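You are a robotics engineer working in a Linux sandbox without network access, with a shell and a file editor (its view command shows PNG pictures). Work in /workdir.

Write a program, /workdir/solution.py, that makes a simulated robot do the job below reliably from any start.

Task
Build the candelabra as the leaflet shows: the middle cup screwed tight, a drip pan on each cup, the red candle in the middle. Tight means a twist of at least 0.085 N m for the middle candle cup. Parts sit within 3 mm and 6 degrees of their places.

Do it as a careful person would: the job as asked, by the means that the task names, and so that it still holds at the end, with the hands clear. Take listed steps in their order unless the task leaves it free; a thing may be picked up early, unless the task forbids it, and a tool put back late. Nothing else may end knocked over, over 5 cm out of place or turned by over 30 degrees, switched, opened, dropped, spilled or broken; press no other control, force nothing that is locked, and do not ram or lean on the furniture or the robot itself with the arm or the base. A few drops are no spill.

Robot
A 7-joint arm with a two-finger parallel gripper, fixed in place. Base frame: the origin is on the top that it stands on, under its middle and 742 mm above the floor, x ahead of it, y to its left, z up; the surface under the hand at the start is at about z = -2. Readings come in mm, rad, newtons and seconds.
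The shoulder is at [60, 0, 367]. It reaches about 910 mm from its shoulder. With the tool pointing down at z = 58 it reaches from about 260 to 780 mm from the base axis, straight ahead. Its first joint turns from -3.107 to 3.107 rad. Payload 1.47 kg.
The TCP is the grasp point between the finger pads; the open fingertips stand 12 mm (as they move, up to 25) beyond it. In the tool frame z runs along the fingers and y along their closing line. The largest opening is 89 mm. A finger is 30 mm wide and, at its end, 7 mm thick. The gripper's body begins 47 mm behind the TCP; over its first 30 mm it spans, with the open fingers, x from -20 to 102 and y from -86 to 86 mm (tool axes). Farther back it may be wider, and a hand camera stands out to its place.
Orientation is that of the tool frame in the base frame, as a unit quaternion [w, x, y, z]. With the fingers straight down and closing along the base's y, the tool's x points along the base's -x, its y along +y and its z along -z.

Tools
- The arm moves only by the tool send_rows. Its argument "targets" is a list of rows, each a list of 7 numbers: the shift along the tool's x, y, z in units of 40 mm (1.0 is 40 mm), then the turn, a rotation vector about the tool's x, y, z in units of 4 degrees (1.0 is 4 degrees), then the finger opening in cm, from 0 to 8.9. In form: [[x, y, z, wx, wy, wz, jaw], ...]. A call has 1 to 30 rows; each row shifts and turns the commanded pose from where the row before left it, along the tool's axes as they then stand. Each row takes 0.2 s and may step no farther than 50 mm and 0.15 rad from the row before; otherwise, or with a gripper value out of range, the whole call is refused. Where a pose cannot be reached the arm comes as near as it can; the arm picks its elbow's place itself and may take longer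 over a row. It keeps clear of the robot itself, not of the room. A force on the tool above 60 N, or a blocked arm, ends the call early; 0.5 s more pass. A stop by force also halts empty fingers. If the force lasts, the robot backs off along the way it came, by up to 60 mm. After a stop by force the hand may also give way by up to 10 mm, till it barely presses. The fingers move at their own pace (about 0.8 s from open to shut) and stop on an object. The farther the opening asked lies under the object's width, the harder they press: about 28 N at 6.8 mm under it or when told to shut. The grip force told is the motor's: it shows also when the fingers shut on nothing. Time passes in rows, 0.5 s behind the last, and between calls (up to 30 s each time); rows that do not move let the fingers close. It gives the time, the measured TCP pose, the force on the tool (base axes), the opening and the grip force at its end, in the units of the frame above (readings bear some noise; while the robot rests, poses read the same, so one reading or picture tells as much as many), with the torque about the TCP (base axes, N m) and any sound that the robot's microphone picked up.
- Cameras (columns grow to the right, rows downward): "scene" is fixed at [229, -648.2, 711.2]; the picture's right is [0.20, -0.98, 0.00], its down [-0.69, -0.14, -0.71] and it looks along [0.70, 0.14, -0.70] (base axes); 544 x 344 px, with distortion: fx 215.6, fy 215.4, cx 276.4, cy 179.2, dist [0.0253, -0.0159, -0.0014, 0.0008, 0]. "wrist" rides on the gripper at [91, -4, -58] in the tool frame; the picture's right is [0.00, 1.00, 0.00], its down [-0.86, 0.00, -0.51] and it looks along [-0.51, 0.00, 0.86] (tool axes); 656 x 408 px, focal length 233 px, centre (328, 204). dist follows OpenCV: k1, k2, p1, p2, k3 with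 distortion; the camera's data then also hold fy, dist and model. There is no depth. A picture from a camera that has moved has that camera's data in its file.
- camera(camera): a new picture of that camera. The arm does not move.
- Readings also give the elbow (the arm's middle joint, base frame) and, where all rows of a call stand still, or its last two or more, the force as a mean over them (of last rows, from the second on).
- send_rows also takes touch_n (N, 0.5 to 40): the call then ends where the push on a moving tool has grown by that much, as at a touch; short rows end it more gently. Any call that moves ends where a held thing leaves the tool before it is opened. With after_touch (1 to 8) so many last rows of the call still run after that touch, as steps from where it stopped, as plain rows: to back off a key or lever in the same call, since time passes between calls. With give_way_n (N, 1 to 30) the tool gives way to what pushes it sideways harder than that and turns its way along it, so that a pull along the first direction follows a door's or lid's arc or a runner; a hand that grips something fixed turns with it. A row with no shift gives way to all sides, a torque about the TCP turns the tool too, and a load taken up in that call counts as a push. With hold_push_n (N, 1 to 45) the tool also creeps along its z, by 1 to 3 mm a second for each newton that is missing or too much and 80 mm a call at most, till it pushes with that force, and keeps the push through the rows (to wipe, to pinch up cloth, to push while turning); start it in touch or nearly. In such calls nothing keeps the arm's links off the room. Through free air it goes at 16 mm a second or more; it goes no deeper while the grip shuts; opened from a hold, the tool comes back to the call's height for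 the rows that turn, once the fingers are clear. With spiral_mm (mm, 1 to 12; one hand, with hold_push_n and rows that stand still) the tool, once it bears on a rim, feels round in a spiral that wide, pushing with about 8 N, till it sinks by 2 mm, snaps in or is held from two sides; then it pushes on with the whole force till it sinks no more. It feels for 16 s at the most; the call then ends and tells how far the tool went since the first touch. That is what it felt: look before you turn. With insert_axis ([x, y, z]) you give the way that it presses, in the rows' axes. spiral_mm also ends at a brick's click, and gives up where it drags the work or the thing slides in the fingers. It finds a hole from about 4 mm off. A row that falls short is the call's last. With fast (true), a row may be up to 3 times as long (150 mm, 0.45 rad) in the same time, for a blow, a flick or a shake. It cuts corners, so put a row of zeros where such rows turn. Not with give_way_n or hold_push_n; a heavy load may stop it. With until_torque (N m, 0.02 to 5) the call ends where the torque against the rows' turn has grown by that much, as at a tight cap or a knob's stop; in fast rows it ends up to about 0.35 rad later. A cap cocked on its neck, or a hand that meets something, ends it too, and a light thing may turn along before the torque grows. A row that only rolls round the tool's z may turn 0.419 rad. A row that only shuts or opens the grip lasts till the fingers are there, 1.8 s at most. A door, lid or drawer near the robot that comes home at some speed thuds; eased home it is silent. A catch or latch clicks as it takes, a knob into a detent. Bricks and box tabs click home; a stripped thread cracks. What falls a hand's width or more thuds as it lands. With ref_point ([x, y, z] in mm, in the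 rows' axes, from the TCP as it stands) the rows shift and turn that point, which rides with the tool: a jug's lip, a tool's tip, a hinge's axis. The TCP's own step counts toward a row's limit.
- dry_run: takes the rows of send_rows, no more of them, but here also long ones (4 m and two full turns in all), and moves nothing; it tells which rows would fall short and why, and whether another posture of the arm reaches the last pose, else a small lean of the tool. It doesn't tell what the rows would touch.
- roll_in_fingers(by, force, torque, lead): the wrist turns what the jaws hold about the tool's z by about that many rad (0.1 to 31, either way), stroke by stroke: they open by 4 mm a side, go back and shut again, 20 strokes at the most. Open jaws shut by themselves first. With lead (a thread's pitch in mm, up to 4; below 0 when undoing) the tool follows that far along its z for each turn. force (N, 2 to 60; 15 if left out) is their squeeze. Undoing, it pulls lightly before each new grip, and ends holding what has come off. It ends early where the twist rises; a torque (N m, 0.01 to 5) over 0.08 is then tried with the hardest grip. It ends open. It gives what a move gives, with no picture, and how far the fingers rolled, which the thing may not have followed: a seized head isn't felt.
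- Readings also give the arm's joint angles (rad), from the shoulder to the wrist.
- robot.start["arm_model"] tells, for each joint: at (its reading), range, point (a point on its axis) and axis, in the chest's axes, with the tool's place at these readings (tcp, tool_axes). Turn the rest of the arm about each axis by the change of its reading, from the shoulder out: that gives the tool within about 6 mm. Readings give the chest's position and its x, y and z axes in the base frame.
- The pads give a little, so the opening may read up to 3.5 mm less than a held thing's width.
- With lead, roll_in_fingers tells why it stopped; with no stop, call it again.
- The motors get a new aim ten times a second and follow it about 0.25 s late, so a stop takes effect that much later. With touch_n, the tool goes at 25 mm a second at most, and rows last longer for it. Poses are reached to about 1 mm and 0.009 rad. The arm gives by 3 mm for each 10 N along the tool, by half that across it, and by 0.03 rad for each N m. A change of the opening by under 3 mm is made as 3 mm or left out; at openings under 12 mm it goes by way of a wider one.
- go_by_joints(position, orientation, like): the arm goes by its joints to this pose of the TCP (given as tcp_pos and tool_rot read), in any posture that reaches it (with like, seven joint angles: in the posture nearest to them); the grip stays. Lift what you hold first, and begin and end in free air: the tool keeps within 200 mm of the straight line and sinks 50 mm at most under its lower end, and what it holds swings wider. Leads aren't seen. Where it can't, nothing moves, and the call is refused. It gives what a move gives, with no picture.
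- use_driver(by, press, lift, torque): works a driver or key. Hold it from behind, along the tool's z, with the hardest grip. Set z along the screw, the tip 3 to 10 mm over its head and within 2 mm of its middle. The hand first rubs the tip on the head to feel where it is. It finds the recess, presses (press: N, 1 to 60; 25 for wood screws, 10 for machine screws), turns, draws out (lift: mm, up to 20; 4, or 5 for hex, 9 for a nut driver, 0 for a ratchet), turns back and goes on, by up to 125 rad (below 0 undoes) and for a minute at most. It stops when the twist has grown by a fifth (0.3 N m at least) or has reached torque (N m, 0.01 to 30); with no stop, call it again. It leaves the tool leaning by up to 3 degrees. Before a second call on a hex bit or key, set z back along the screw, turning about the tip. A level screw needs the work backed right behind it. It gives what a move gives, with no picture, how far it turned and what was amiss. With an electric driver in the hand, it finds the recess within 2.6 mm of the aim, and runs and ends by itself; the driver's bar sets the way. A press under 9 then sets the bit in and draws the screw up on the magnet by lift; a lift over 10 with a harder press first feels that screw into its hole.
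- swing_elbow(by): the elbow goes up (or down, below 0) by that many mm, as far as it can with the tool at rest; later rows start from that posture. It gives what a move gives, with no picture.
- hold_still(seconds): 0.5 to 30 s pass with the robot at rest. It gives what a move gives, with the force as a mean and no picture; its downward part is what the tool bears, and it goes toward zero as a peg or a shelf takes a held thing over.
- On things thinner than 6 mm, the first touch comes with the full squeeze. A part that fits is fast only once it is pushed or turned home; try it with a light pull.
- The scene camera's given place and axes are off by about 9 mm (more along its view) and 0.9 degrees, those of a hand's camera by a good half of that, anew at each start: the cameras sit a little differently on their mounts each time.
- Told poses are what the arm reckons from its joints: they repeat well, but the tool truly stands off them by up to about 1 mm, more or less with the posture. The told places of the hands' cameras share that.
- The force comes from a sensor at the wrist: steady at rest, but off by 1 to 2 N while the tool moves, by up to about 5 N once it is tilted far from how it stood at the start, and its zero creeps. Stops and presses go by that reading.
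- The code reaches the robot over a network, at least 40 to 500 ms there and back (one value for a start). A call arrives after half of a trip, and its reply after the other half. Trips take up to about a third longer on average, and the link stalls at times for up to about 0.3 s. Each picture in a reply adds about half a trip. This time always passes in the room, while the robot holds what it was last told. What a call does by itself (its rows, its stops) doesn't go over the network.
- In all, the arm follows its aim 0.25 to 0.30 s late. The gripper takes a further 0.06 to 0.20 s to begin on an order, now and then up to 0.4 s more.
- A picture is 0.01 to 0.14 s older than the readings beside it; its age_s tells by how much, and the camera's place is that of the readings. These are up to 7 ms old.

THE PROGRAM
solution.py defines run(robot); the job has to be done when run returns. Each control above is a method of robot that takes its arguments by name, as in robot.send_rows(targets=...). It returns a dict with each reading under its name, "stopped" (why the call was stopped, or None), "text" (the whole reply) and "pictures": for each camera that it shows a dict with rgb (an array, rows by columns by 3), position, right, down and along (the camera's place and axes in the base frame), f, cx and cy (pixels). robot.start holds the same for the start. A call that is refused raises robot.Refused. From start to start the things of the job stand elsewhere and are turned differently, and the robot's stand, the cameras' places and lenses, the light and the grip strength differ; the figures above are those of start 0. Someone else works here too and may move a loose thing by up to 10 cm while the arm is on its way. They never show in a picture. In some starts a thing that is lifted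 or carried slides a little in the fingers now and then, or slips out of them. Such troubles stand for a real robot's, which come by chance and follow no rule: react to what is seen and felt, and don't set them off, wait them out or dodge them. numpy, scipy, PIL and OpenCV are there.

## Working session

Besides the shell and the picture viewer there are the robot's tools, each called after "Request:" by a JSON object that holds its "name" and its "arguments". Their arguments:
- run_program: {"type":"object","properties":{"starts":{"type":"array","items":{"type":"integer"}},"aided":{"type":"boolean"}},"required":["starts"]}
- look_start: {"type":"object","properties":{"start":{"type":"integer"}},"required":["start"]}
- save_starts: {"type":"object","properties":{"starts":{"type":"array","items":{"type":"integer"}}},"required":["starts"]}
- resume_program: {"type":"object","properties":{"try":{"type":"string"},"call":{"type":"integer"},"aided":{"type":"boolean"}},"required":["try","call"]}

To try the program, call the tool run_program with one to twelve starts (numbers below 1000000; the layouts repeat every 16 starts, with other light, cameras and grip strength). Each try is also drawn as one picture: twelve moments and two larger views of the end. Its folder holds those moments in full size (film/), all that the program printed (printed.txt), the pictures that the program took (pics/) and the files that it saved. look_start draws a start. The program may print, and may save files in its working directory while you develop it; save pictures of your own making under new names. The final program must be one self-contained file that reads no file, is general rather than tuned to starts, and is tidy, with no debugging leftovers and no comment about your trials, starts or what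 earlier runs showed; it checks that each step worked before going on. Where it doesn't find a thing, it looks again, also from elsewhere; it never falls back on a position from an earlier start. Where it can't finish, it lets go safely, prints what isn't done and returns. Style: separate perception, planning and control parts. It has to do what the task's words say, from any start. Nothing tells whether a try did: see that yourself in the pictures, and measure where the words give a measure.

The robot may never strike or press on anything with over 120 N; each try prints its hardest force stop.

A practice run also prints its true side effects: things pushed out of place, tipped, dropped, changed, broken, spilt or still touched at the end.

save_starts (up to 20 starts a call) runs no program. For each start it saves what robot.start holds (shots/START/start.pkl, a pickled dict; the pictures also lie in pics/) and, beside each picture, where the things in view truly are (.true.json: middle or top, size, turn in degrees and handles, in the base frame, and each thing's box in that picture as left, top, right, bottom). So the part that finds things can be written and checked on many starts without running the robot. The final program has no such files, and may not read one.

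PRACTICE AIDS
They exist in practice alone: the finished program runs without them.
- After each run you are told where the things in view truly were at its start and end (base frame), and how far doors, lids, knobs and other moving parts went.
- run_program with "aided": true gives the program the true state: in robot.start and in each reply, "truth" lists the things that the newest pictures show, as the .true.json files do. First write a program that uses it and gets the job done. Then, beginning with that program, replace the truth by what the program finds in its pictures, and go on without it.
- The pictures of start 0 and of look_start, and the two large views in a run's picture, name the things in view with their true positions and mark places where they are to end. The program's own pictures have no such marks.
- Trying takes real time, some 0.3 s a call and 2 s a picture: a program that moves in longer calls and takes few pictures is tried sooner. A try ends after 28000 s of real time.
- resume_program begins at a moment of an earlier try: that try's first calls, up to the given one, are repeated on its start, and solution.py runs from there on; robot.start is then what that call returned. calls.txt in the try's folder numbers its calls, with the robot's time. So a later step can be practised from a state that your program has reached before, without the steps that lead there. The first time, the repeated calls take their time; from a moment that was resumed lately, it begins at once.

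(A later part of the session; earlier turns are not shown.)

```bash
cd /workdir; wc -l src/*.py; cat src/38_hold.py; cat dev/t21.py
```

```text
   122 src/10_geometry.py
   286 src/20_solids.py
   125 src/22_parts.py
    30 src/24_leaflet.py
   198 src/30_view.py
    98 src/32_calibration.py
   304 src/34_search.py
   169 src/36_scene.py
    55 src/38_hold.py
   111 src/40_kinematics.py
   148 src/42_space.py
   281 src/44_grasps.py
   155 src/50_manipulator.py
   162 src/52_observer.py
   188 src/54_handler.py
    99 src/56_builder.py
  2531 total
class Hold:
    """A part between the fingers, with its pose in the tool's frame."""

    def __init__(self, part, grip):
        place = part.pose @ grip.place
        point = part.point(grip.place[:3, 3])
        self.grip, self.width, self.certain = grip, part.scale * grip.width, True
        if grip.round:
            squaring = swing(place[:3, 2], unit(place[:3, 2] * [1, 0, 1]))
        else:
            squaring = swing(place[:3, 1], np.sign(place[1, 1]) * Y)
        self.part = part.at(shift(-point[1] * Y) @ turned_about(part.pose, squaring, point))

    def body(self, tool):
        return self.part.at(tool @ self.part.pose)

    def pivot(self, tool):
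        """The point about which the part can swivel."""
        return apply(tool, pad_contacts(self.part, np.eye(4)[None], self.width)[0][0])

    def fitted(self, view, body, others, freedom, reaches):
        axes = axes_frame(view.tool[:3, 1], (body.pose @ self.grip.place)[:3, 2])[:3, :3]
        prior = leeway((freedom, 0.1, freedom), (0.2, 2 * freedom, 2 * freedom if self.grip.round else 0.2), axes=axes)
        return fit(body, [view], prior, others, reaches, self.pivot(view.tool))

    def slipped(self, view, others, slips):
        """The likeliest pose near those into which these slides (down, sideways) and swivels would bring the part."""
        body, pivot, closing = self.body(view.tool), self.pivot(view.tool), view.tool[:3, 1]
        down = unit(closing[2] * closing - Z)
        guesses = [body.at(shift(drop * down + side * np.cross(closing, down)) @ turned_about(body.pose, rad(angle) * closing, pivot))
                   for drop, side, angle in slips]
        widest = np.clip(4 * view.focal / norm(body.surface - view.eye, axis=1).min(), 8, 24)
        return likeliest([self.fitted(view, guess, others, 4, (widest, widest / 2, 4, 2, 1.5)) for guess in guesses], [view], others, -1)

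    def rivals(self, view, others):
        """Other poses for the part, farther and farther off, each with the margin by which it would have to be better."""
        yield 0.0, self.fitted(view, self.body(view.tool), others, 1, (4, 3, 1.5, 1.5))
        yield 0.03, self.slipped(view, others, grid([0], [0], [-4, 0, 4]))
        yield 0.08, self.slipped(view, others, grid([0, 4, 9], [-4, 0, 4], [-8, 0, 8]))
        yield 0.08, self.slipped(view, others, grid([0], [0], np.arange(-90, 91, 7.5)))

    def follow(self, view, others):
        """Takes up how the part now sits in the fingers, and how much of it the view bears out."""
        best = self.fitted(view, self.body(view.tool), others, 0.3, (1.5, 1.5))
        agreement = Agreement(best, [view], others)
        for margin, rival in self.rivals(view, others):
            challenge = Agreement(rival, [view], others)
            if challenge.share > agreement.share + margin and challenge.evidence > agreement.evidence + 100 * margin:
                best, agreement = rival, challenge
            if agreement.share > 0.8 - 2 * margin:
                break
        self.certain = agreement.share > 0.4
        if self.certain:
            self.part = best.at(inverse(view.tool) @ best.pose)
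        return agreement.share
from tools import *
import re
lib.log=lambda *a:0
H=pickle.load(open('holdset.pkl','rb'))
def before(o,h):
    L=open(f'/workdir/runs/{o[0]}/log.txt').read().split('\n');i=next(i for i,l in enumerate(L) if l.endswith(f'] view {o[1]}'))
    m=re.search(r'moved \[(.*?)\] deg \[(.*?)\]',L[i-1]);d,r=(np.array(x.split(),float) for x in m.groups())
    return frame(turn(-rad(r))[:3,:3]@h.part.pose[:3,:3],h.part.pose[:3,3]-d)
def one(a):
    o,k=a;v,S,h,T=undump(f'/workdir/runs/{o[0]}/v/{o[1]}.pkl');v.hand=v.hand[:1]
    rng=np.random.default_rng(o[1]);p=before(o,h)
    if k: p=shift(rng.uniform(-4,4,3)*[1,0,1])@turned_about(p,rad(rng.uniform(-8,8))*Y,h.pivot(np.eye(4)))
    h.part=h.part.at(p);t=time.process_time();sh=h.follow(v,S.near(v.tool[:3,3]));b=h.body(v.tool)
    tr=min(T,key=lambda t:norm(b.middle-t['centre']))
    return sh,norm(b.middle-tr['centre']),abs(np.degrees(angle_between(b.axis,Z))-tr['tilt']),time.process_time()-t
if __name__=='__main__':
    G=[o for o in H if 0<=o[6]<20];bad=[o for o in G if o[6]>2.6 or o[7]>2.5 or o[3]<.55 or o[5]>4];good=[o for o in G if o not in bad][::6]
    for nm,set_,k in (('bad',bad,0),('good',good,0),('pert',good,1)):
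        R=np.array(pmap(one,[(o,k) for o in set_]));print('\n'+nm,len(R),R.mean(0))
        for o,r in zip(set_,R):
            if r[1]>2.6 or r[2]>2.5 or r[0]<.45: print(f'{o[0][9:]}:{o[1]} {o[2][:5]} {r[0]:.2f} {r[1]:.1f} {r[2]:.0f}',end='; ')
```

```bash
cd /workdir; cat src/54_handler.py src/56_builder.py
```

```text
def ring_of_nudges(radius, count):
    """Sideways shifts all round, those along the part's x axis first."""
    return list(shift(radius * heading(np.array(sorted(wrap(np.arange(count) * 2 * np.pi / count), key=abs)))))


class Handler:
    """The things that the hand does with a part."""

    LIGHT, GENTLE, FIRM, SNAGGED = 1.5, 2.8, 6.0, 11.0
    SQUEEZE = 9.0
    TIGHTENING = 1.5 * TIGHT
    SHIFTS = ring_of_nudges(1.4, 6) + ring_of_nudges(2.8, 8)
    TWISTS = list(turn(np.outer(rad([3, -3, 6, -6, 9, -9]), Z)))
    WIGGLES = [*turn(rad(2) * np.array([Y, -Y, X, -X, Z, -Z])), *ring_of_nudges(0.8, 4)]

    def __init__(self, observer):
        self.observer, self.arm = observer, observer.arm
        self.planner, self.scene = observer.planner, observer.scene
        self.last_put_down = None

    def grasp(self, part, pick):
        """Takes the part and lifts it clear."""
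        arm, scene = self.arm, self.scene
        tool, manner = part.pose @ pick.grasp, pick.manner
        way = open_way(tool, manner.way, manner.lengthwise)
        width = part.scale * pick.grip.width
        arm.set_jaw(width + manner.room)
        arm.travel_to(shift(way) @ tool)
        try:
            for share in (0.5, 0):
                if not scene.still_there(part, [self.observer.view()]):
                    raise Setback(f"the {part.shape.name} was moved", part.middle)
                if not arm.move(shift(share * way) @ tool, 4, touch_n=arm.GUARD):
                    raise Setback("the hand met something", part.middle)
            arm.set_jaw(width - self.SQUEEZE)
            if not -4 < arm.opening - width < 3:
                arm.set_jaw(width + manner.room)
                raise Setback(f"the fingers missed the {part.shape.name}", part.middle)
        except Setback:
            self.planner.shunned.append(tool)
            arm.move(shift(way) @ tool, 10)
            raise
        scene.replace(part, None)
        arm.hold = Hold(part.at(inverse(arm.tool) @ part.pose), pick.grip)
        if not arm.move_by(manner.way, 4, touch_n=self.SNAGGED):
            self.planner.shunned.append(tool)
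            arm.move(tool, 4, touch_n=2 * self.SNAGGED)
            self.release(scene.replace(None, part), width, Planner.HOVER)
            raise Setback(f"the {part.shape.name} does not come free", part.middle)
        self.observer.view()

    def release(self, part, width, height):
        """Opens the fingers and takes them off a part that they hold at this width."""
        self.arm.hold = None
        self.arm.set_jaw(width + FINGER_ROOM)
        self.arm.move_by(self.planner.way_off(part, self.arm.tool, width, height), 10)

    def height_over(self, pose):
        return self.arm.held.position[2] - pose[2, 3]

    def lower(self, pose, gates, force, below=7):
        """Lowers the held part to a pose, slowly near these heights, until it bears; returns its height."""
        heights = [self.height_over(pose)]
        while heights[-1] > -below:
            clear = min(abs(heights[-1] - gate + 1) for gate in [*gates, 0])
            heights.append(heights[-1] - np.clip((clear - 3) / 2, 0.6, 3))
        self.arm.follow(shift(np.outer(heights, Z)) @ self.arm.tool_for(pose), touch_n=force)
        return self.height_over(pose)

    def put_down(self):
        """Sets the held part down at a free place on the table."""
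        arm = self.arm
        pose = self.planner.resting_place(arm.hold, arm.tool, arm.joints)
        if pose is None:
            raise Setback(f"there is no room to put the {arm.held.shape.name} down")
        arm.travel_to(shift(Planner.HOVER * Z) @ arm.tool_for(pose))
        self.observer.view()
        height = self.lower(pose, [], self.LIGHT, 20)
        if height < -19 or height > 8 and arm.hold.certain:
            self.planner.shunned.append(arm.tool_for(pose))
            arm.move(shift(Planner.HOVER * Z) @ arm.tool_for(pose))
            raise Setback("the part did not come to bear on the table", pose[:3, 3])
        self.last_put_down = self.scene.replace(None, arm.held)
        self.release(arm.held, arm.hold.width, Planner.HOVER)

    def line_up(self, seat, spin, height):
        """Looks at the seat and at the held part, and brings the part to this height over it; returns its goal."""
        if not self.scene.follow_seat(seat, [self.observer.view()]):
            raise Setback("the candelabra is not where it was")
        pose = self.scene.seat_pose(seat) @ spin
        tool = shift(height * Z) @ self.arm.tool_for(pose)
        if gap(tool, self.arm.tool)[1] > rad(22) or angle_between(self.arm.held.axis, pose[:3, 2]) > rad(5):
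            raise Setback(f"the {seat.shape.name} has turned in the fingers")
        if not self.arm.move(tool, 5, touch_n=self.GENTLE):
            raise Setback(f"the {seat.shape.name} met something above its seat", pose[:3, 3])
        return pose

    def slide_on(self, pose, gates, home):
        """Lowers the part until it is home or on a rim; where it binds, gives way to the side and wiggles it.

        An arm is pushed but gently until its tenon is well inside the socket, or it would swivel in the fingers.
        """
        hanging, delicate = self.arm.force, self.arm.held.shape is ARM
        height, pushes = self.lower(pose, gates, self.LIGHT), 0
        for wiggle in [np.eye(4)] * 3 + self.WIGGLES:
            on_rim, shallow = any(abs(height - gates - 1) < 2.1), any(abs(height - gates + 1.5) < 4.6)
            if height < home or pushes >= (1 - delicate if on_rim else 3 - delicate if shallow else np.inf):
                break
            sideways = (self.arm.force - hanging) * [1, 1, 0]
            pose = shift(0.6 * unit(sideways) * (norm(sideways) > 0.9)) @ pose
            before, height = height, self.lower(pose @ wiggle, gates, self.GENTLE if shallow and delicate else self.FIRM)
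            pushes = pushes + 1 if before - height < 3 else 0
        return height

    def feel_in(self, seat, spin):
        """Lowers the held part into its seat; where it catches on a rim, lifts it and tries again close by."""
        arm, gates = self.arm, self.scene.foot.scale * np.array(seat.gates)
        height, home = gates[0], gates[0] - 4 if seat.shape is CUP else 1.8
        self.line_up(seat, spin, height + 10)
        for nudge in [np.eye(4)] * 2 + self.TWISTS * (seat.shape is HUB) + self.SHIFTS:
            pose = self.line_up(seat, spin @ nudge, height + 3)
            height = self.slide_on(pose, gates, home)
            if height < home:
                in_place = self.scene.follow_work([self.observer.view()])
                if not (in_place and arm.hold.certain and -6 < self.height_over(pose) < home + 1.5):
                    raise Setback(f"the {seat.shape.name} does not bear on its seat")
                return
            gates += 0.5 * (height + 0.3 - gates) * (abs(height - gates - 1) < 2.1)
            height = min(gates[gates > height - 1], default=height)
            arm.move_by((height + 3 - self.height_over(pose)) * Z, 5)
        raise Setback(f"the {seat.name} does not go in")

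    def tighten(self, width):
        """Turns the cup on in small steps; true once the twist, measured at rest, is well above what is asked."""
        arm = self.arm
        arm.rest()
        slack = arm.twist
        arm.set_jaw(width - self.SQUEEZE)
        for _ in range(16):
            arm.move(arm.aim @ turn(rad(0.6) * Z))
            if tight := abs(arm.twist - slack) >= self.TIGHTENING:
                break
        arm.set_jaw(width + FINGER_ROOM)
        return tight

    def screw(self, seat):
        """Runs the held cup down its thread and tightens it. If it does not come home, it is taken off again."""
        arm, scene = self.arm, self.scene
        hold, lead, to_go = arm.hold, scene.foot.scale * THREAD_PITCH, self.height_over(scene.seat_pose(seat))
        for _ in range(6):
            advance, stopped = arm.roll(lead, self.TIGHTENING)
            to_go -= advance
            if stopped and self.tighten(hold.width):
                cup = scene.part_over(seat, [self.observer.view()], 0.3)
                if (scene.misfit(seat, cup) if cup else 1.5) < (2 if to_go < 2.5 else 1):
                    return
                break
        for _ in range(4):
            arm.roll(-lead, 3 * self.TIGHTENING)
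            if arm.opening < hold.width + 2:
                arm.set_jaw(hold.width - self.SQUEEZE)
                arm.hold = hold
                raise Setback("the middle cup did not screw home")
        raise Impasse("the middle cup can neither be screwed home nor taken off again")

    def insert(self, seats):
        """Puts the held part into one of the seats and lets go; false if none of them can be reached."""
        arm, scene, goals = self.arm, self.scene, self.planner.seat_goals(seats)
        cost, goal, spin = self.planner.placing(arm.hold, goals, arm.joints)
        if not np.isfinite(cost):
            return False
        seat, width = seats[goal], arm.hold.width
        above = shift(goals.height * Z) @ arm.tool_for(scene.seat_pose(seat) @ spin)
        arm.travel_to(above)
        try:
            self.feel_in(seat, spin)
            part = arm.held.at(scene.seat_pose(seat) @ spin)
            if seat.shape is CUP:
                self.screw(seat)
        except Setback:
            self.planner.shunned.append(arm.tool)
            arm.move_by((above - arm.tool)[2, 3] * Z, 6)
            raise
        self.release(part, width, goals.height)
        scene.mounted[seat] = part
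        if seat.shape is not CUP:
            scene.unchecked.append(seat)
        return True
class Builder:
    """Decides what is to be done next, until the candelabra is built."""

    PATIENCE = 45

    def __init__(self, robot):
        kinematics = Kinematics(robot.start)
        self.scene = Scene()
        self.planner = Planner(kinematics, self.scene)
        self.arm = Manipulator(robot, self.planner, Calibration(kinematics))
        self.observer = Observer(self.arm)
        self.handler = Handler(self.observer)
        self.doubts, self.fetches, self.insertions_left = [], 0, 0
        self.clearings_left, self.inspected = 8, False

    def fetch(self, parts, seats):
        """Takes one of the parts, the most hemmed in first, to put it into one of the seats or else aside."""
        parts = sorted(parts, key=self.planner.room_beside_arms)
        part = self.handler.last_put_down if self.handler.last_put_down in parts else parts[self.fetches // 2 % len(parts)]
        self.fetches += 1
        part = self.observer.inspect(part)
        part = self.scene.replace(part, self.planner.squared_up(part))
        pick = self.planner.choose_pick(part, seats, self.fetches)
        if not pick:
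            raise Setback(f"there is no way to take the {part.shape.name}")
        self.insertions_left = 3 if pick.goals.seats else 0
        self.handler.grasp(part, pick)

    def deliver(self, seats):
        """Puts the held part into a seat or, failing that, down on the table."""
        self.insertions_left -= 1
        if not (self.insertions_left >= 0 and self.arm.hold.certain and self.handler.insert(seats)):
            self.handler.put_down()

    def advance(self):
        """Does the next thing that is due; false if there is none."""
        scene, observer, seats = self.scene, self.observer, self.scene.open_seats()
        if scene.work_lost:
            observer.find_work()
        elif self.doubts:
            observer.review(self.doubts.pop())
        elif scene.unchecked:
            observer.confirm(scene.unchecked[0])
        elif not seats:
            if self.inspected:
                return False
            observer.inspect_work()
            self.inspected = True
        elif not scene.stem_known:
            observer.measure_foot()
        elif self.arm.hold:
            self.deliver(seats)
        elif scene.missing() and observer.hints or not scene.lying(seats[0].shape):
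            observer.search()
        elif seats[0].shape is ARM and self.clearings_left and (in_the_way := self.planner.under_arms()):
            self.clearings_left -= 1
            self.fetch(in_the_way, [])
            self.fetches = 0
        else:
            self.fetch(scene.lying(seats[0].shape), seats)
        return True

    def build(self):
        self.observer.survey()
        most, idle = 0, 0
        while idle < self.PATIENCE:
            try:
                if not self.advance():
                    return
            except Setback as setback:
                print(f"Trying again: {setback}.")
                self.doubts += [setback.place] * (setback.place is not None)
            idle += 1
            if len(self.scene.mounted) > most and not self.scene.unchecked:
                most, idle, self.fetches = len(self.scene.mounted), 0, 0
        raise Impasse("too many tries have failed")

    def withdraw(self):
        """Sets down what the hand still holds and takes the hand clear."""
        for _ in range(4):
            try:
                if self.arm.hold:
                    self.handler.put_down()
                self.arm.climb(self.scene.skyline + 120)
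                return
            except Setback as setback:
                print(f"Trying again: {setback}.")


def run(robot):
    builder = Builder(robot)
    try:
        builder.build()
        print("The candelabra is built, and each part was seen to sit in its place.")
    except (Impasse, robot.Refused) as trouble:
        undone = [seat.name for seat in SEATS if seat not in builder.scene.mounted or seat in builder.scene.unchecked]
        print(f"Stopped: {trouble}. Not done: {', '.join(undone) or 'the last inspection'}.")
    if builder.scene.foot:
        builder.withdraw()
```

```bash
cd /workdir; cat src/44_grasps.py src/42_space.py
```

```text
FINGER_ROOM, SCANT_ROOM = 16.0, 7.0


class Grasps:
    """The ways in which the hand can take a part by one grip.

    poses: the tool in the part's frame, as (kinds, copies by the part's symmetry, 4, 4).
    """

    DEPTH_COSTS = {4.5: 0.9, 7: 0.45, 11: 0.15, 16: 0.0}
    SIDE_COSTS = {0: 0.0, -6: 0.25, 6: 0.25, -10.5: 0.6, 10.5: 0.6}

    def __init__(self, part, grip):
        self.grip, self.width = grip, part.scale * grip.width
        self.openings = self.width, self.width + FINGER_ROOM
        tilt, depth, side = grid(rad(np.arange(-180, 180, 10)), list(self.DEPTH_COSTS), list(self.SIDE_COSTS)).T
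        place = frame(grip.place[:3, :3], part.scale * grip.place[:3, 3])
        poses = place @ turn(np.outer(tilt, Y)) @ DOWN @ shift(np.outer(side, X) + np.outer(depth - finger_reach(self.width), Z))
        balls = hand_balls(self.width)
        gaps = part.at(np.eye(4)).distance(apply_each(poses, balls[:, :3])) - balls[:, 3]
        fits = (gaps.min(1) > -1.2) & (gaps[:, :len(PALM_BALLS)].min(1) > 8)
        self.poses = spins(part.shape.folds) @ poses[fits, None]
        self.costs = grip.cost + np.array([self.DEPTH_COSTS[d] + self.SIDE_COSTS[s] for d, s in zip(depth, side)])[fits]
        patches, radii = pad_contacts(part.at(np.eye(4)), poses[fits], self.width)
        held = inverse(poses[fits])
        self.costs += 0.3 * ramp(radii, 12.5, 6.5)
        self.leverage = abs(np.cross(held[:, :3, 3] - patches, held[:, :3, 2])[:, 1]) / np.maximum(radii, 1)
        self.camera_x = self.poses[:, 0, 0] @ (*CAMERA_PLACE, 1)
        self.coaxial = (abs(self.poses[:, 0, :2, 2:]) < 1e-6).all((1, 2))

    def costs_for(self, goals):
        """The cup has to be held along its axis to be screwed on.

        An arm has to be held firmly, or a push on its tenon swivels it, and so that the stem does not hide it.
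        """
        shape = goals.seats[0].shape if goals.seats else None
        if shape is CUP:
            return np.where(self.coaxial, self.costs, np.inf)
        return self.costs + (shape is ARM) * 4 * (ramp(self.leverage, 2.5, 4.5) + ramp(self.camera_x, 10, -15))


class Manner:
    """How the fingers come to a part: with so much room, lengthwise or by the way by which they take it out."""

    def __init__(self, way, room, lengthwise):
        self.way, self.room, self.lengthwise = way, room, lengthwise


class Pick:
    """How to take a part: the tool's pose in the part's frame, the manner, and where the part can then go."""

    def __init__(self, grasp, grip, manner, goals, cost):
        self.grasp, self.grip, self.manner, self.goals, self.cost = grasp, grip, manner, goals, cost


class Goals:
    """Poses at any of which a part may be put, coming down from so high above them."""

    def __init__(self, poses, height, costs=0.0, seats=None):
        self.poses, self.height, self.seats = np.asarray(poses), height, seats
        self.costs = np.broadcast_to(costs, len(poses))


class Planner:
    """Chooses grasps, places and viewpoints that the arm can reach without touching anything."""

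    HOVER, SEATING_WEIGHT = 55.0, 3.0

    def __init__(self, kinematics, scene):
        self.kinematics, self.scene = kinematics, scene
        self.known_grasps, self.shunned = {}, []
        self.random = np.random.default_rng(0)

    def space(self, without=()):
        return Space(self.kinematics, self.scene.table, self.scene.obstacles(without), self.shunned)

    def grasps(self, shape):
        if shape not in self.known_grasps:
            self.known_grasps[shape] = [Grasps(Body(shape, scale=self.scene.foot.scale), grip) for grip in shape.grips]
        return self.known_grasps[shape]

    def squared_up(self, part):
        """A round part with its y axis level and, if it stands upright, with its x axis pointing away from the robot."""
        if part.shape.folds != ROUND:
            return part
        across = np.cross(Z, part.axis if abs(part.axis[2]) < 0.97 else part.position - self.kinematics.shoulder)
        return part.at(axes_frame(across, part.axis, part.position))

    def seat_goals(self, seats):
        return Goals([self.scene.seat_pose(seat) for seat in seats], self.scene.foot.scale * seats[0].gates[0] + self.HOVER, seats=seats)

    def way_out(self, part, direction, space):
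        """The shortest move in this direction that frees the part; None if the part would run into something."""
        lengths = np.arange(0, 181, 10)
        gaps = space.tool_gaps(shift(np.outer(lengths, direction)), body_balls(part))
        passable = np.minimum.accumulate(gaps) > min(gaps[0], 1) - 2.5
        free = passable & (gaps > 10) & (lengths >= self.HOVER)
        return lengths[free.argmax()] * direction if free.any() else None

    def brushes(self, part, tools, width, manner):
        """Whether the open fingers would brush the part on their way to or from these poses."""
        alone, way = Space(self.kinematics, -np.inf, [part]), open_way(tools, unit(manner.way), manner.lengthwise)
        gaps = [alone.tool_gaps(shift(length * way) @ tools, hand_balls(width + manner.room)) for length in (8, 20, 35)]
        return np.min(gaps, 0) < 0.2 * manner.room

    def way_off(self, part, tool, width, height):
        """The move by which the opened fingers leave a part."""
        return open_way(tool, height * Z, self.brushes(part, tool[None], width, Manner(Z, FINGER_ROOM, False))[0])

    def taking_costs(self, part, poses, width, manner, space):
        tools = part.pose @ poses
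        costs = space.shaft_costs(tools, manner.way, (width, width + manner.room), manner.lengthwise)
        free = np.isfinite(costs)
        costs[free] += np.where(self.brushes(part, tools[free], width, manner), np.inf, 2 * (manner.room < FINGER_ROOM))
        return costs

    def putting_costs(self, poses, goals, openings, space):
        """For each kind of grasp, the cost of the best among a few of its most promising goals."""
        tools = (goals.poses[:, None] @ poses[:, None]).reshape(len(poses), -1, 4, 4)
        extra = np.repeat(goals.costs, poses.shape[1])
        camera_outward = dot(heading(self.kinematics.azimuth(tools[..., :3, 3])), tools[..., :3, 0])
        promise = space.rough_costs(tools, openings[0]) + extra + (camera_outward < -0.6)
        chosen = np.argsort(promise + self.random.uniform(0, 1, promise.shape), axis=1)[:, :max(8, 160 // len(poses))]
        tools = tools[np.arange(len(poses))[:, None], chosen]
        return (space.shaft_costs(tools, goals.height * Z, openings) + extra[chosen]).min(1)

    def batches(self, part, goals, space):
        """The kinds of grasp that may do, in batches, each with a lower bound on its cost; the most promising first."""
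        batches = []
        for grasps in self.grasps(part.shape):
            bounds = grasps.costs_for(goals) + space.rough_costs(part.pose @ grasps.poses, grasps.width).min(1)
            kinds = np.flatnonzero(np.isfinite(bounds))
            copies = grasps.poses[kinds, ::3 if goals.seats else ROUND]
            putting = space.rough_costs(goals.poses[:, None, None] @ copies, grasps.width)
            bounds[kinds] += (putting.min(2) + goals.costs[:, None]).min(0)
            kinds = kinds[np.argsort(bounds[kinds])][:np.isfinite(bounds[kinds]).sum()]
            size = 240 // max(part.shape.folds, 8)
            batches += [(bounds[kinds[first]], grasps, kinds[first:first + size]) for first in range(0, len(kinds), size)]
        return sorted(batches, key=lambda batch: batch[0])

    def best_pick(self, part, goals, manner, batches, space):
        """Goes through the batches until none that is left can do much better than the best so far."""
        best, patience = None, 8
        for bound, grasps, kinds in batches:
            patience -= best is not None
            if best and (best.cost < bound + 0.5 or not patience):
                break
            taking = self.taking_costs(part, grasps.poses[kinds], grasps.width, manner, space)
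            costs = grasps.costs_for(goals)[kinds] + taking.min(1)
            free = costs < (best.cost if best else np.inf)
            if free.any():
                costs[free] += self.putting_costs(grasps.poses[kinds[free]], goals, grasps.openings, space)
            if costs.min() < (best.cost if best else np.inf):
                kind = costs.argmin()
                best = Pick(grasps.poses[kinds[kind], taking[kind].argmin()], grasps.grip, manner, goals, costs[kind])
        return best

    def manners(self, part, space):
        """The manners in which the part might be taken, the plainest first."""
        slants = unit(heading(self.kinematics.azimuth(part.middle) + rad([180, 120, 240, 60, 300])) + 0.8 * Z)
        for direction in [Z, *slants]:
            if (way := self.way_out(part, direction, space)) is not None:
                for room, lengthwise in itertools.product((FINGER_ROOM, SCANT_ROOM), (False, True)):
                    yield Manner(way, room, lengthwise)

    def pick(self, part, goals):
        """A good way to take the part so that it can be put at one of the goals; None if there is none."""
        space = self.space([part])
        batches = self.batches(part, goals, space)[:60]
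        manners = itertools.islice(self.manners(part, space), 2 if goals.seats else 8)
        return next(filter(None, (self.best_pick(part, goals, manner, batches, space) for manner in manners)), None)

    def room_beside_arms(self, part):
        """How far the mounted arms will be from the part and from the hand, which leans back to reach a far one."""
        lean = 170 * ramp(self.kinematics.radius(part.middle), 720, 850) * heading(self.kinematics.azimuth(part.middle))
        return self.scene.distance_from_arms(np.linspace(part.middle, part.middle - lean, 8)).min()

    def under_arms(self):
        """The loose parts that the mounted arms would keep the hand from, but for the arm that goes in first."""
        first = min(self.scene.lying(ARM), key=self.room_beside_arms)
        return [part for part in self.scene.loose if part is not first and self.room_beside_arms(part) < 48]

    def free_spots(self, part):
        """A few open places on the table, and how poor each is."""
        scene, across = self.scene, np.arange(-450, 451, 15)
        spots = scene.foot.position + grid(across, across, [0])
        spots = spots[np.all([scene.on_table(spots + 0.5 * part.radius * step) for step in (X, Y, -X, -Y)], 0)]
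        room = np.min([body.distance(spots + height * Z) for body in scene.obstacles([part]) for height in (12, 70)], 0)
        from_arms = scene.distance_from_arms(spots)
        costs = (2 * ramp(room - 0.8 * part.radius, 70, 0) ** 2 + abs(self.kinematics.radius(spots) - 480) / 200
                 + ramp(from_arms, 110, 30) + 3 * (from_arms < 55) + norm(spots - part.middle, axis=1) / 1000)
        costs[room < 0.5 * part.radius + 10] = np.inf
        for _ in range(6):
            if np.isfinite(costs).any():
                spot = spots[costs.argmin()]
                yield spot, costs.min() / 2
                costs[norm(spots - spot, axis=1) < 60] = np.inf

    def onward_costs(self, part, poses):
        """What it would cost to take the part to its seat from each of these poses, which are all of one rest."""
        seats, best = self.scene.open_seats(), np.full(len(poses), 12.0)
        if not seats or seats[0].shape is not part.shape:
            return 0 * best
        goals, space = self.seat_goals(seats), self.space([part])
        nearby = part.at(frame(poses[0, :3, :3], [450, 0, poses[0, 2, 3]]))
        for _, grasps, kinds in self.batches(nearby, goals, space)[:6]:
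            seating = grasps.costs_for(goals)[kinds] + self.putting_costs(grasps.poses[kinds], goals, grasps.openings, space)
            promise = seating[:, None] + space.rough_costs(nearby.pose @ grasps.poses[kinds], grasps.width)
            for kind, copy in zip(*np.unravel_index(np.argsort(promise, axis=None)[:16:5], promise.shape)):
                if (better := promise[kind, copy] < best).any():
                    taking = space.shaft_costs(poses[better] @ grasps.poses[kinds[kind], copy], self.HOVER * Z, grasps.openings)
                    best[better] = np.minimum(best[better], seating[kind] + taking)
        return best

    def rest_goals(self, part, rest, rank):
        """The poses in which the part can be left on the table in this rest."""
        lifted = shift(-np.r_[part.at(rest).middle[:2], part.at(rest).surface[:, 2].min()]) @ rest
        turns = spins(1 if part.shape.folds == ROUND and abs(rest[2, 2]) > 0.99 else 12)
        entries = [(shift(spot) @ turn(self.kinematics.azimuth(spot) * Z) @ spin @ lifted, poorness)
                   for spot, poorness in self.free_spots(part) for spin in turns]
        poses, costs = np.array([pose for pose, _ in entries]), np.array([poorness for _, poorness in entries])
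        free = Space(self.kinematics, -np.inf, self.scene.obstacles([part])).tool_gaps(poses, body_balls(part.at(np.eye(4)))) > 12
        if not free.any():
            return None
        return Goals(poses[free], self.HOVER, 2 * rank + costs[free] + self.SEATING_WEIGHT * self.onward_costs(part, poses[free]))

    def pick_to_put_down(self, part):
        """The best way to move the part to an open place, from where it will be handy to take."""
        picks = [self.pick(part, goals) for rank, rest in enumerate(part.shape.rests) if (goals := self.rest_goals(part, rest, rank))]
        return min(filter(None, picks), key=lambda pick: pick.cost, default=None)

    def choose_pick(self, part, seats, urgency):
        """Straight to a seat, unless that is awkward and the part can first be set down handier."""
        direct = self.pick(part, self.seat_goals(seats)) if seats else None
        if direct and direct.cost < 3.5 + urgency:
            return direct
        aside = self.pick_to_put_down(part)
        return aside if not direct or aside and aside.cost + urgency < self.SEATING_WEIGHT * direct.cost else direct

    def placing(self, hold, goals, joints):
        """The cost of the best goal for the held part, its index, and which of its symmetric turns to give the part."""
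        held, width = hold.part, hold.width
        turns = spins(held.shape.folds)
        tools = (goals.poses[:, None] @ turns @ inverse(held.pose)).reshape(-1, 4, 4)
        costs = np.repeat(goals.costs, len(turns)) + self.space().shaft_costs(tools, goals.height * Z, (width, width + FINGER_ROOM))
        costs += 0.05 * abs(self.kinematics.first_guess(tools)[:, 6] - joints[6])
        goal, spin = divmod(costs.argmin(), len(turns))
        return costs.min(), goal, turns[spin]

    def resting_place(self, hold, tool, joints):
        """A pose on the table for the held part: in one of its rests if possible, else as the hand holds it."""
        as_held = [frame((pose @ hold.part.pose)[:3, :3]) for pose in (DOWN, tool)]
        least, best = np.inf, None
        for rank, rest in enumerate([*hold.part.shape.rests, *as_held]):
            if (best is None or rank < len(hold.part.shape.rests)) and (goals := self.rest_goals(hold.body(tool), rest, rank)):
                cost, goal, spin = self.placing(hold, goals, joints)
                if cost < least:
                    least, best = cost, goals.poses[goal] @ spin
        return best

    def viewpoints(self, point, mount, balls, joints, eyes, nearest):
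        """Postures from which the camera sees the point from another side than from these eyes, the best first."""
        side, lean, roll, distance = grid(rad([0, 90, 180, 270]), rad([0, 20, 45]), rad(np.arange(0, 360, 30)),
                                          nearest * np.array([1, 1.3, 1.7])).T
        distinct = (side == 0) | (lean == rad(20))
        tools = leaning(self.kinematics.azimuth(point) + side, lean, roll)[distinct]
        along = (tools @ mount)[:, :3, 2]
        places = point - distance[distinct, None] * along
        tools[:, :3, 3] = places - (tools @ mount)[:, :3, 3]
        costs = (2 * distance / nearest + 0.3 * lean)[distinct] + ramp(-along[:, 2], 0.88, 1)
        for eye in eyes:
            costs += 3 * ramp(angle_between(places - point, eye - point), rad(48), 0)
        for body in self.scene.near(point):
            if body.distance(point[None])[0] > 12:
                costs += 2 * body.crossed(places, along, 0, norm(places - point, axis=1), -6)
        space = self.space()
        free = space.tool_gaps(tools, balls) >= Space.AMPLE
        postures, reached = self.kinematics.solve(tools[free])
        reached &= space.arm_gaps(postures) >= Space.AMPLE
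        postures, costs = postures[reached], (costs + space.misgivings(tools))[free][reached]
        return postures[np.argsort(costs + 0.5 * self.kinematics.strain(postures) + 0.1 * abs(postures - joints).sum(1))]
def packed(low, high, radius, spacing):
    """Balls (x, y, z, radius) that fill a box."""
    inner = np.add(low, radius), np.subtract(high, radius)
    centres = grid(*[np.linspace(a, b, int(np.ceil((b - a) / spacing)) + 1) for a, b in zip(*inner)])
    return np.c_[centres, np.full(len(centres), radius)]


FINGER_BALLS = np.vstack([
    packed((-15.5, 0, -1), (15.5, 7.3, 0), 0.5, 10),
    packed((-15.5, 0, -41), (15.5, 7.5, -1), 3.75, 7),
    packed((-8, 6, -41), (8, 14, -11), 4, 8),
    *[packed((-15, 0, z - 9), (15, y, z + 9), 9, 12) for y, z in ((22, -47), (36, -58), (49, -69))]])
CAMERA_PLACE = np.array([90, -4, -58])
PALM_BALLS = np.vstack([
    packed((-27, -52, -85), (27, 52, -46), 12, 15),
    packed((-40, -54, -160), (40, 54, -80), 28, 26),
    packed((-62, -20, -123), (-22, 20, -83), 20, 20),
    packed(CAMERA_PLACE - (26, 24, 48), CAMERA_PLACE + (26, 24, 10), 14, 15),
    [(x, 0, z, 20) for x, z in ((45, -115), (62, -103))],
    [(0, 0, z, 50) for z in (-180, -210, -240, -270)]])


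@cache
def hand_balls(opening):
    finger = FINGER_BALLS + [0, opening / 2, finger_reach(opening), 0]
    return np.vstack([PALM_BALLS, finger, finger * [1, -1, 1, 1]])


@cache
def outermost_balls(opening):
    """Those of the hand's balls that can be the first to meet a plane."""
    balls = hand_balls(opening)
    directions = unit(grid(np.linspace(-3, 3, 25), np.linspace(-1, 1, 9), [1]))
    return balls[np.unique((directions @ balls[:, :3].T + balls[:, 3]).argmax(1))]


def body_balls(body):
    return np.pad(body.surface[::2], ((0, 0), (0, 1)))


def lean_costs(tools):
    """Prefers a tool that points straight down; rules out one that lies flat or closes up and down."""
    lean = np.arccos(np.clip(-tools[..., 2, 2], -1, 1))
    cant, camera_down = abs(tools[..., 2, 1]), np.maximum(-tools[..., 2, 0], 0)
    return np.where((lean < rad(85)) & (cant < 0.8), lean ** 2 + lean ** 8 / 8 + 0.3 * camera_down + 2 * cant, np.inf)


def open_way(tools, way, lengthwise=False):
    """A way by which open fingers come off a part without brushing it: the nearest to this one, or along themselves."""
    closing = tools[..., :3, 1]
    return norm(way) * unit(-tools[..., :3, 2] if lengthwise else way - dot(way, closing)[..., None] * closing)


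class Space:
    """Measures how much room is left between the robot and the things round it."""

    AMPLE, LEAST = 25.0, 3.0

    def __init__(self, kinematics, table, obstacles, shunned=()):
        self.kinematics, self.table, self.obstacles, self.shunned = kinematics, table, obstacles, shunned

    def gaps(self, centres, radii):
        """For each set of balls, its distance from the nearest obstacle. The table, being well known, counts double."""
        gaps = np.minimum(2 * (centres[..., 2] - radii - self.table), self.AMPLE)
        middles = centres.mean(1)
        extents = (norm(centres[0] - middles[0], axis=1) + radii).max() + self.AMPLE
        for body in self.obstacles:
            sets = np.flatnonzero(norm(middles - body.middle, axis=1) < extents + body.radius)
            offsets = centres[sets] - body.middle
            near, ball = np.nonzero(np.einsum("npi,npi->np", offsets, offsets) < (body.radius + radii + self.AMPLE) ** 2)
            if len(near):
                index = sets[near], ball
                gaps[index] = np.minimum(gaps[index], body.distance(centres[index]) - radii[ball])
        return gaps.min(1)

    def tool_gaps(self, tools, balls):
        return self.gaps(apply_each(tools, balls[:, :3]), balls[:, 3]) if len(tools) else np.zeros(0)

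    def arm_gaps(self, joints):
        return self.gaps(*self.kinematics.balls(joints)) if len(joints) else np.zeros(0)

    @classmethod
    def crowding(cls, gaps):
        return np.where(gaps < cls.LEAST, np.inf, 1.5 * ramp(gaps, 14, cls.LEAST) ** 2)

    def misgivings(self, tools):
        """A cost for poses like those at which something has gone wrong."""
        scales = np.array([0.9, 0.9, 0.9, 50])
        return sum(2.5 * np.exp(-(((tools - pose) / scales) ** 2).sum((-1, -2))) for pose in self.shunned)

    def rough_costs(self, tools, opening):
        """A quick lower bound on the shaft costs, by the lean, the table and the arm's length alone."""
        costs = np.where(self.kinematics.within_reach(tools), lean_costs(tools), np.inf)
        free, balls = np.isfinite(costs), outermost_balls(opening)
        heights = tools[free][:, 2] @ np.c_[balls[:, :3], np.ones(len(balls))].T - balls[:, 3]
        costs[free] += self.crowding(2 * (heights.min(1) - self.table))
        return costs

    def shaft_costs(self, tools, way, openings, lengthwise=False):
        """How hard it is to work at these poses, and to come and go by this straight way."""
        gaps = np.where(np.isfinite(self.rough_costs(tools, openings[0])), self.AMPLE, 0)
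        for share, is_open in ((0, True), (0, False), (0.3, True), (0.5, False), (1, True), (1, False)):
            free = gaps >= self.LEAST
            moved = shift(share * (open_way(tools[free], way, lengthwise) if is_open else way)) @ tools[free]
            gaps[free] = np.minimum(gaps[free], self.tool_gaps(moved, hand_balls(openings[is_open])))
        costs = self.crowding(gaps) + lean_costs(tools) + self.misgivings(tools)
        free = np.isfinite(costs)
        if free.any():
            low, reaches_low = self.kinematics.solve(tools[free])
            high, reaches_high = self.kinematics.solve(shift(way) @ tools[free], low, 8)
            strain = np.maximum(self.kinematics.strain(low), self.kinematics.strain(high))
            crowding = self.crowding(np.minimum(self.arm_gaps(low), self.arm_gaps(high)) - 6)
            smooth = abs(high - low).max(1) < 0.9
            costs[free] += np.where(reaches_low & reaches_high & smooth, strain + crowding, np.inf)
        return costs

    def sweep(self, start, goal, balls):
        """The room round the hand and the room round the arm along a straight way through joint space."""
        joints = self.kinematics.between(start, goal)
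        return np.array([self.tool_gaps(self.kinematics.forward(joints), balls), self.arm_gaps(joints)])

    def climb(self, joints, balls, level):
        """A posture with the hand above this level, on the way to which it comes near nothing new; None if there is none."""
        tool = self.kinematics.forward(joints[None])[0]
        lift = level - (apply(tool, balls[:, :3])[:, 2] - balls[:, 3]).min()
        if lift < 2:
            return joints
        slants = np.vstack([ORIGIN, -tool[:3, 2] * [1, 1, 0], 0.6 * heading(np.arange(6) * np.pi / 3)])
        postures = self.kinematics.solve(shift(lift * (Z + slants)) @ tool, joints, 10)[0]
        postures[:, 6] = (wrap(postures[:, 6] - joints[6]) + joints[6]).clip(self.kinematics.low[6], self.kinematics.high[6])
        for posture in postures:
            gaps = self.sweep(joints, posture, balls)
            if (gaps.min(1) >= np.minimum(gaps[:, 0] - 1.5, 8)).all():
                return posture
        return None

    def route(self, start, goal, balls, floor):
        """Two postures, over the start and over the goal, between which the hand can cruise above this floor."""
        if self.sweep(goal, goal, balls).min() < 1:
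            return None
        airspace = Space(self.kinematics, floor, self.obstacles)
        for level in floor + np.array([15, 40, 70, 110, 160, 220]):
            up, down = (self.climb(end, balls, level) for end in (start, goal))
            if up is not None and down is not None:
                gaps = airspace.sweep(up, down, balls)
                if (gaps.min(1) >= np.clip(gaps[:, [0, -1]].min(1) - 3, self.LEAST, 20)).all():
                    return up, down
        return None
```

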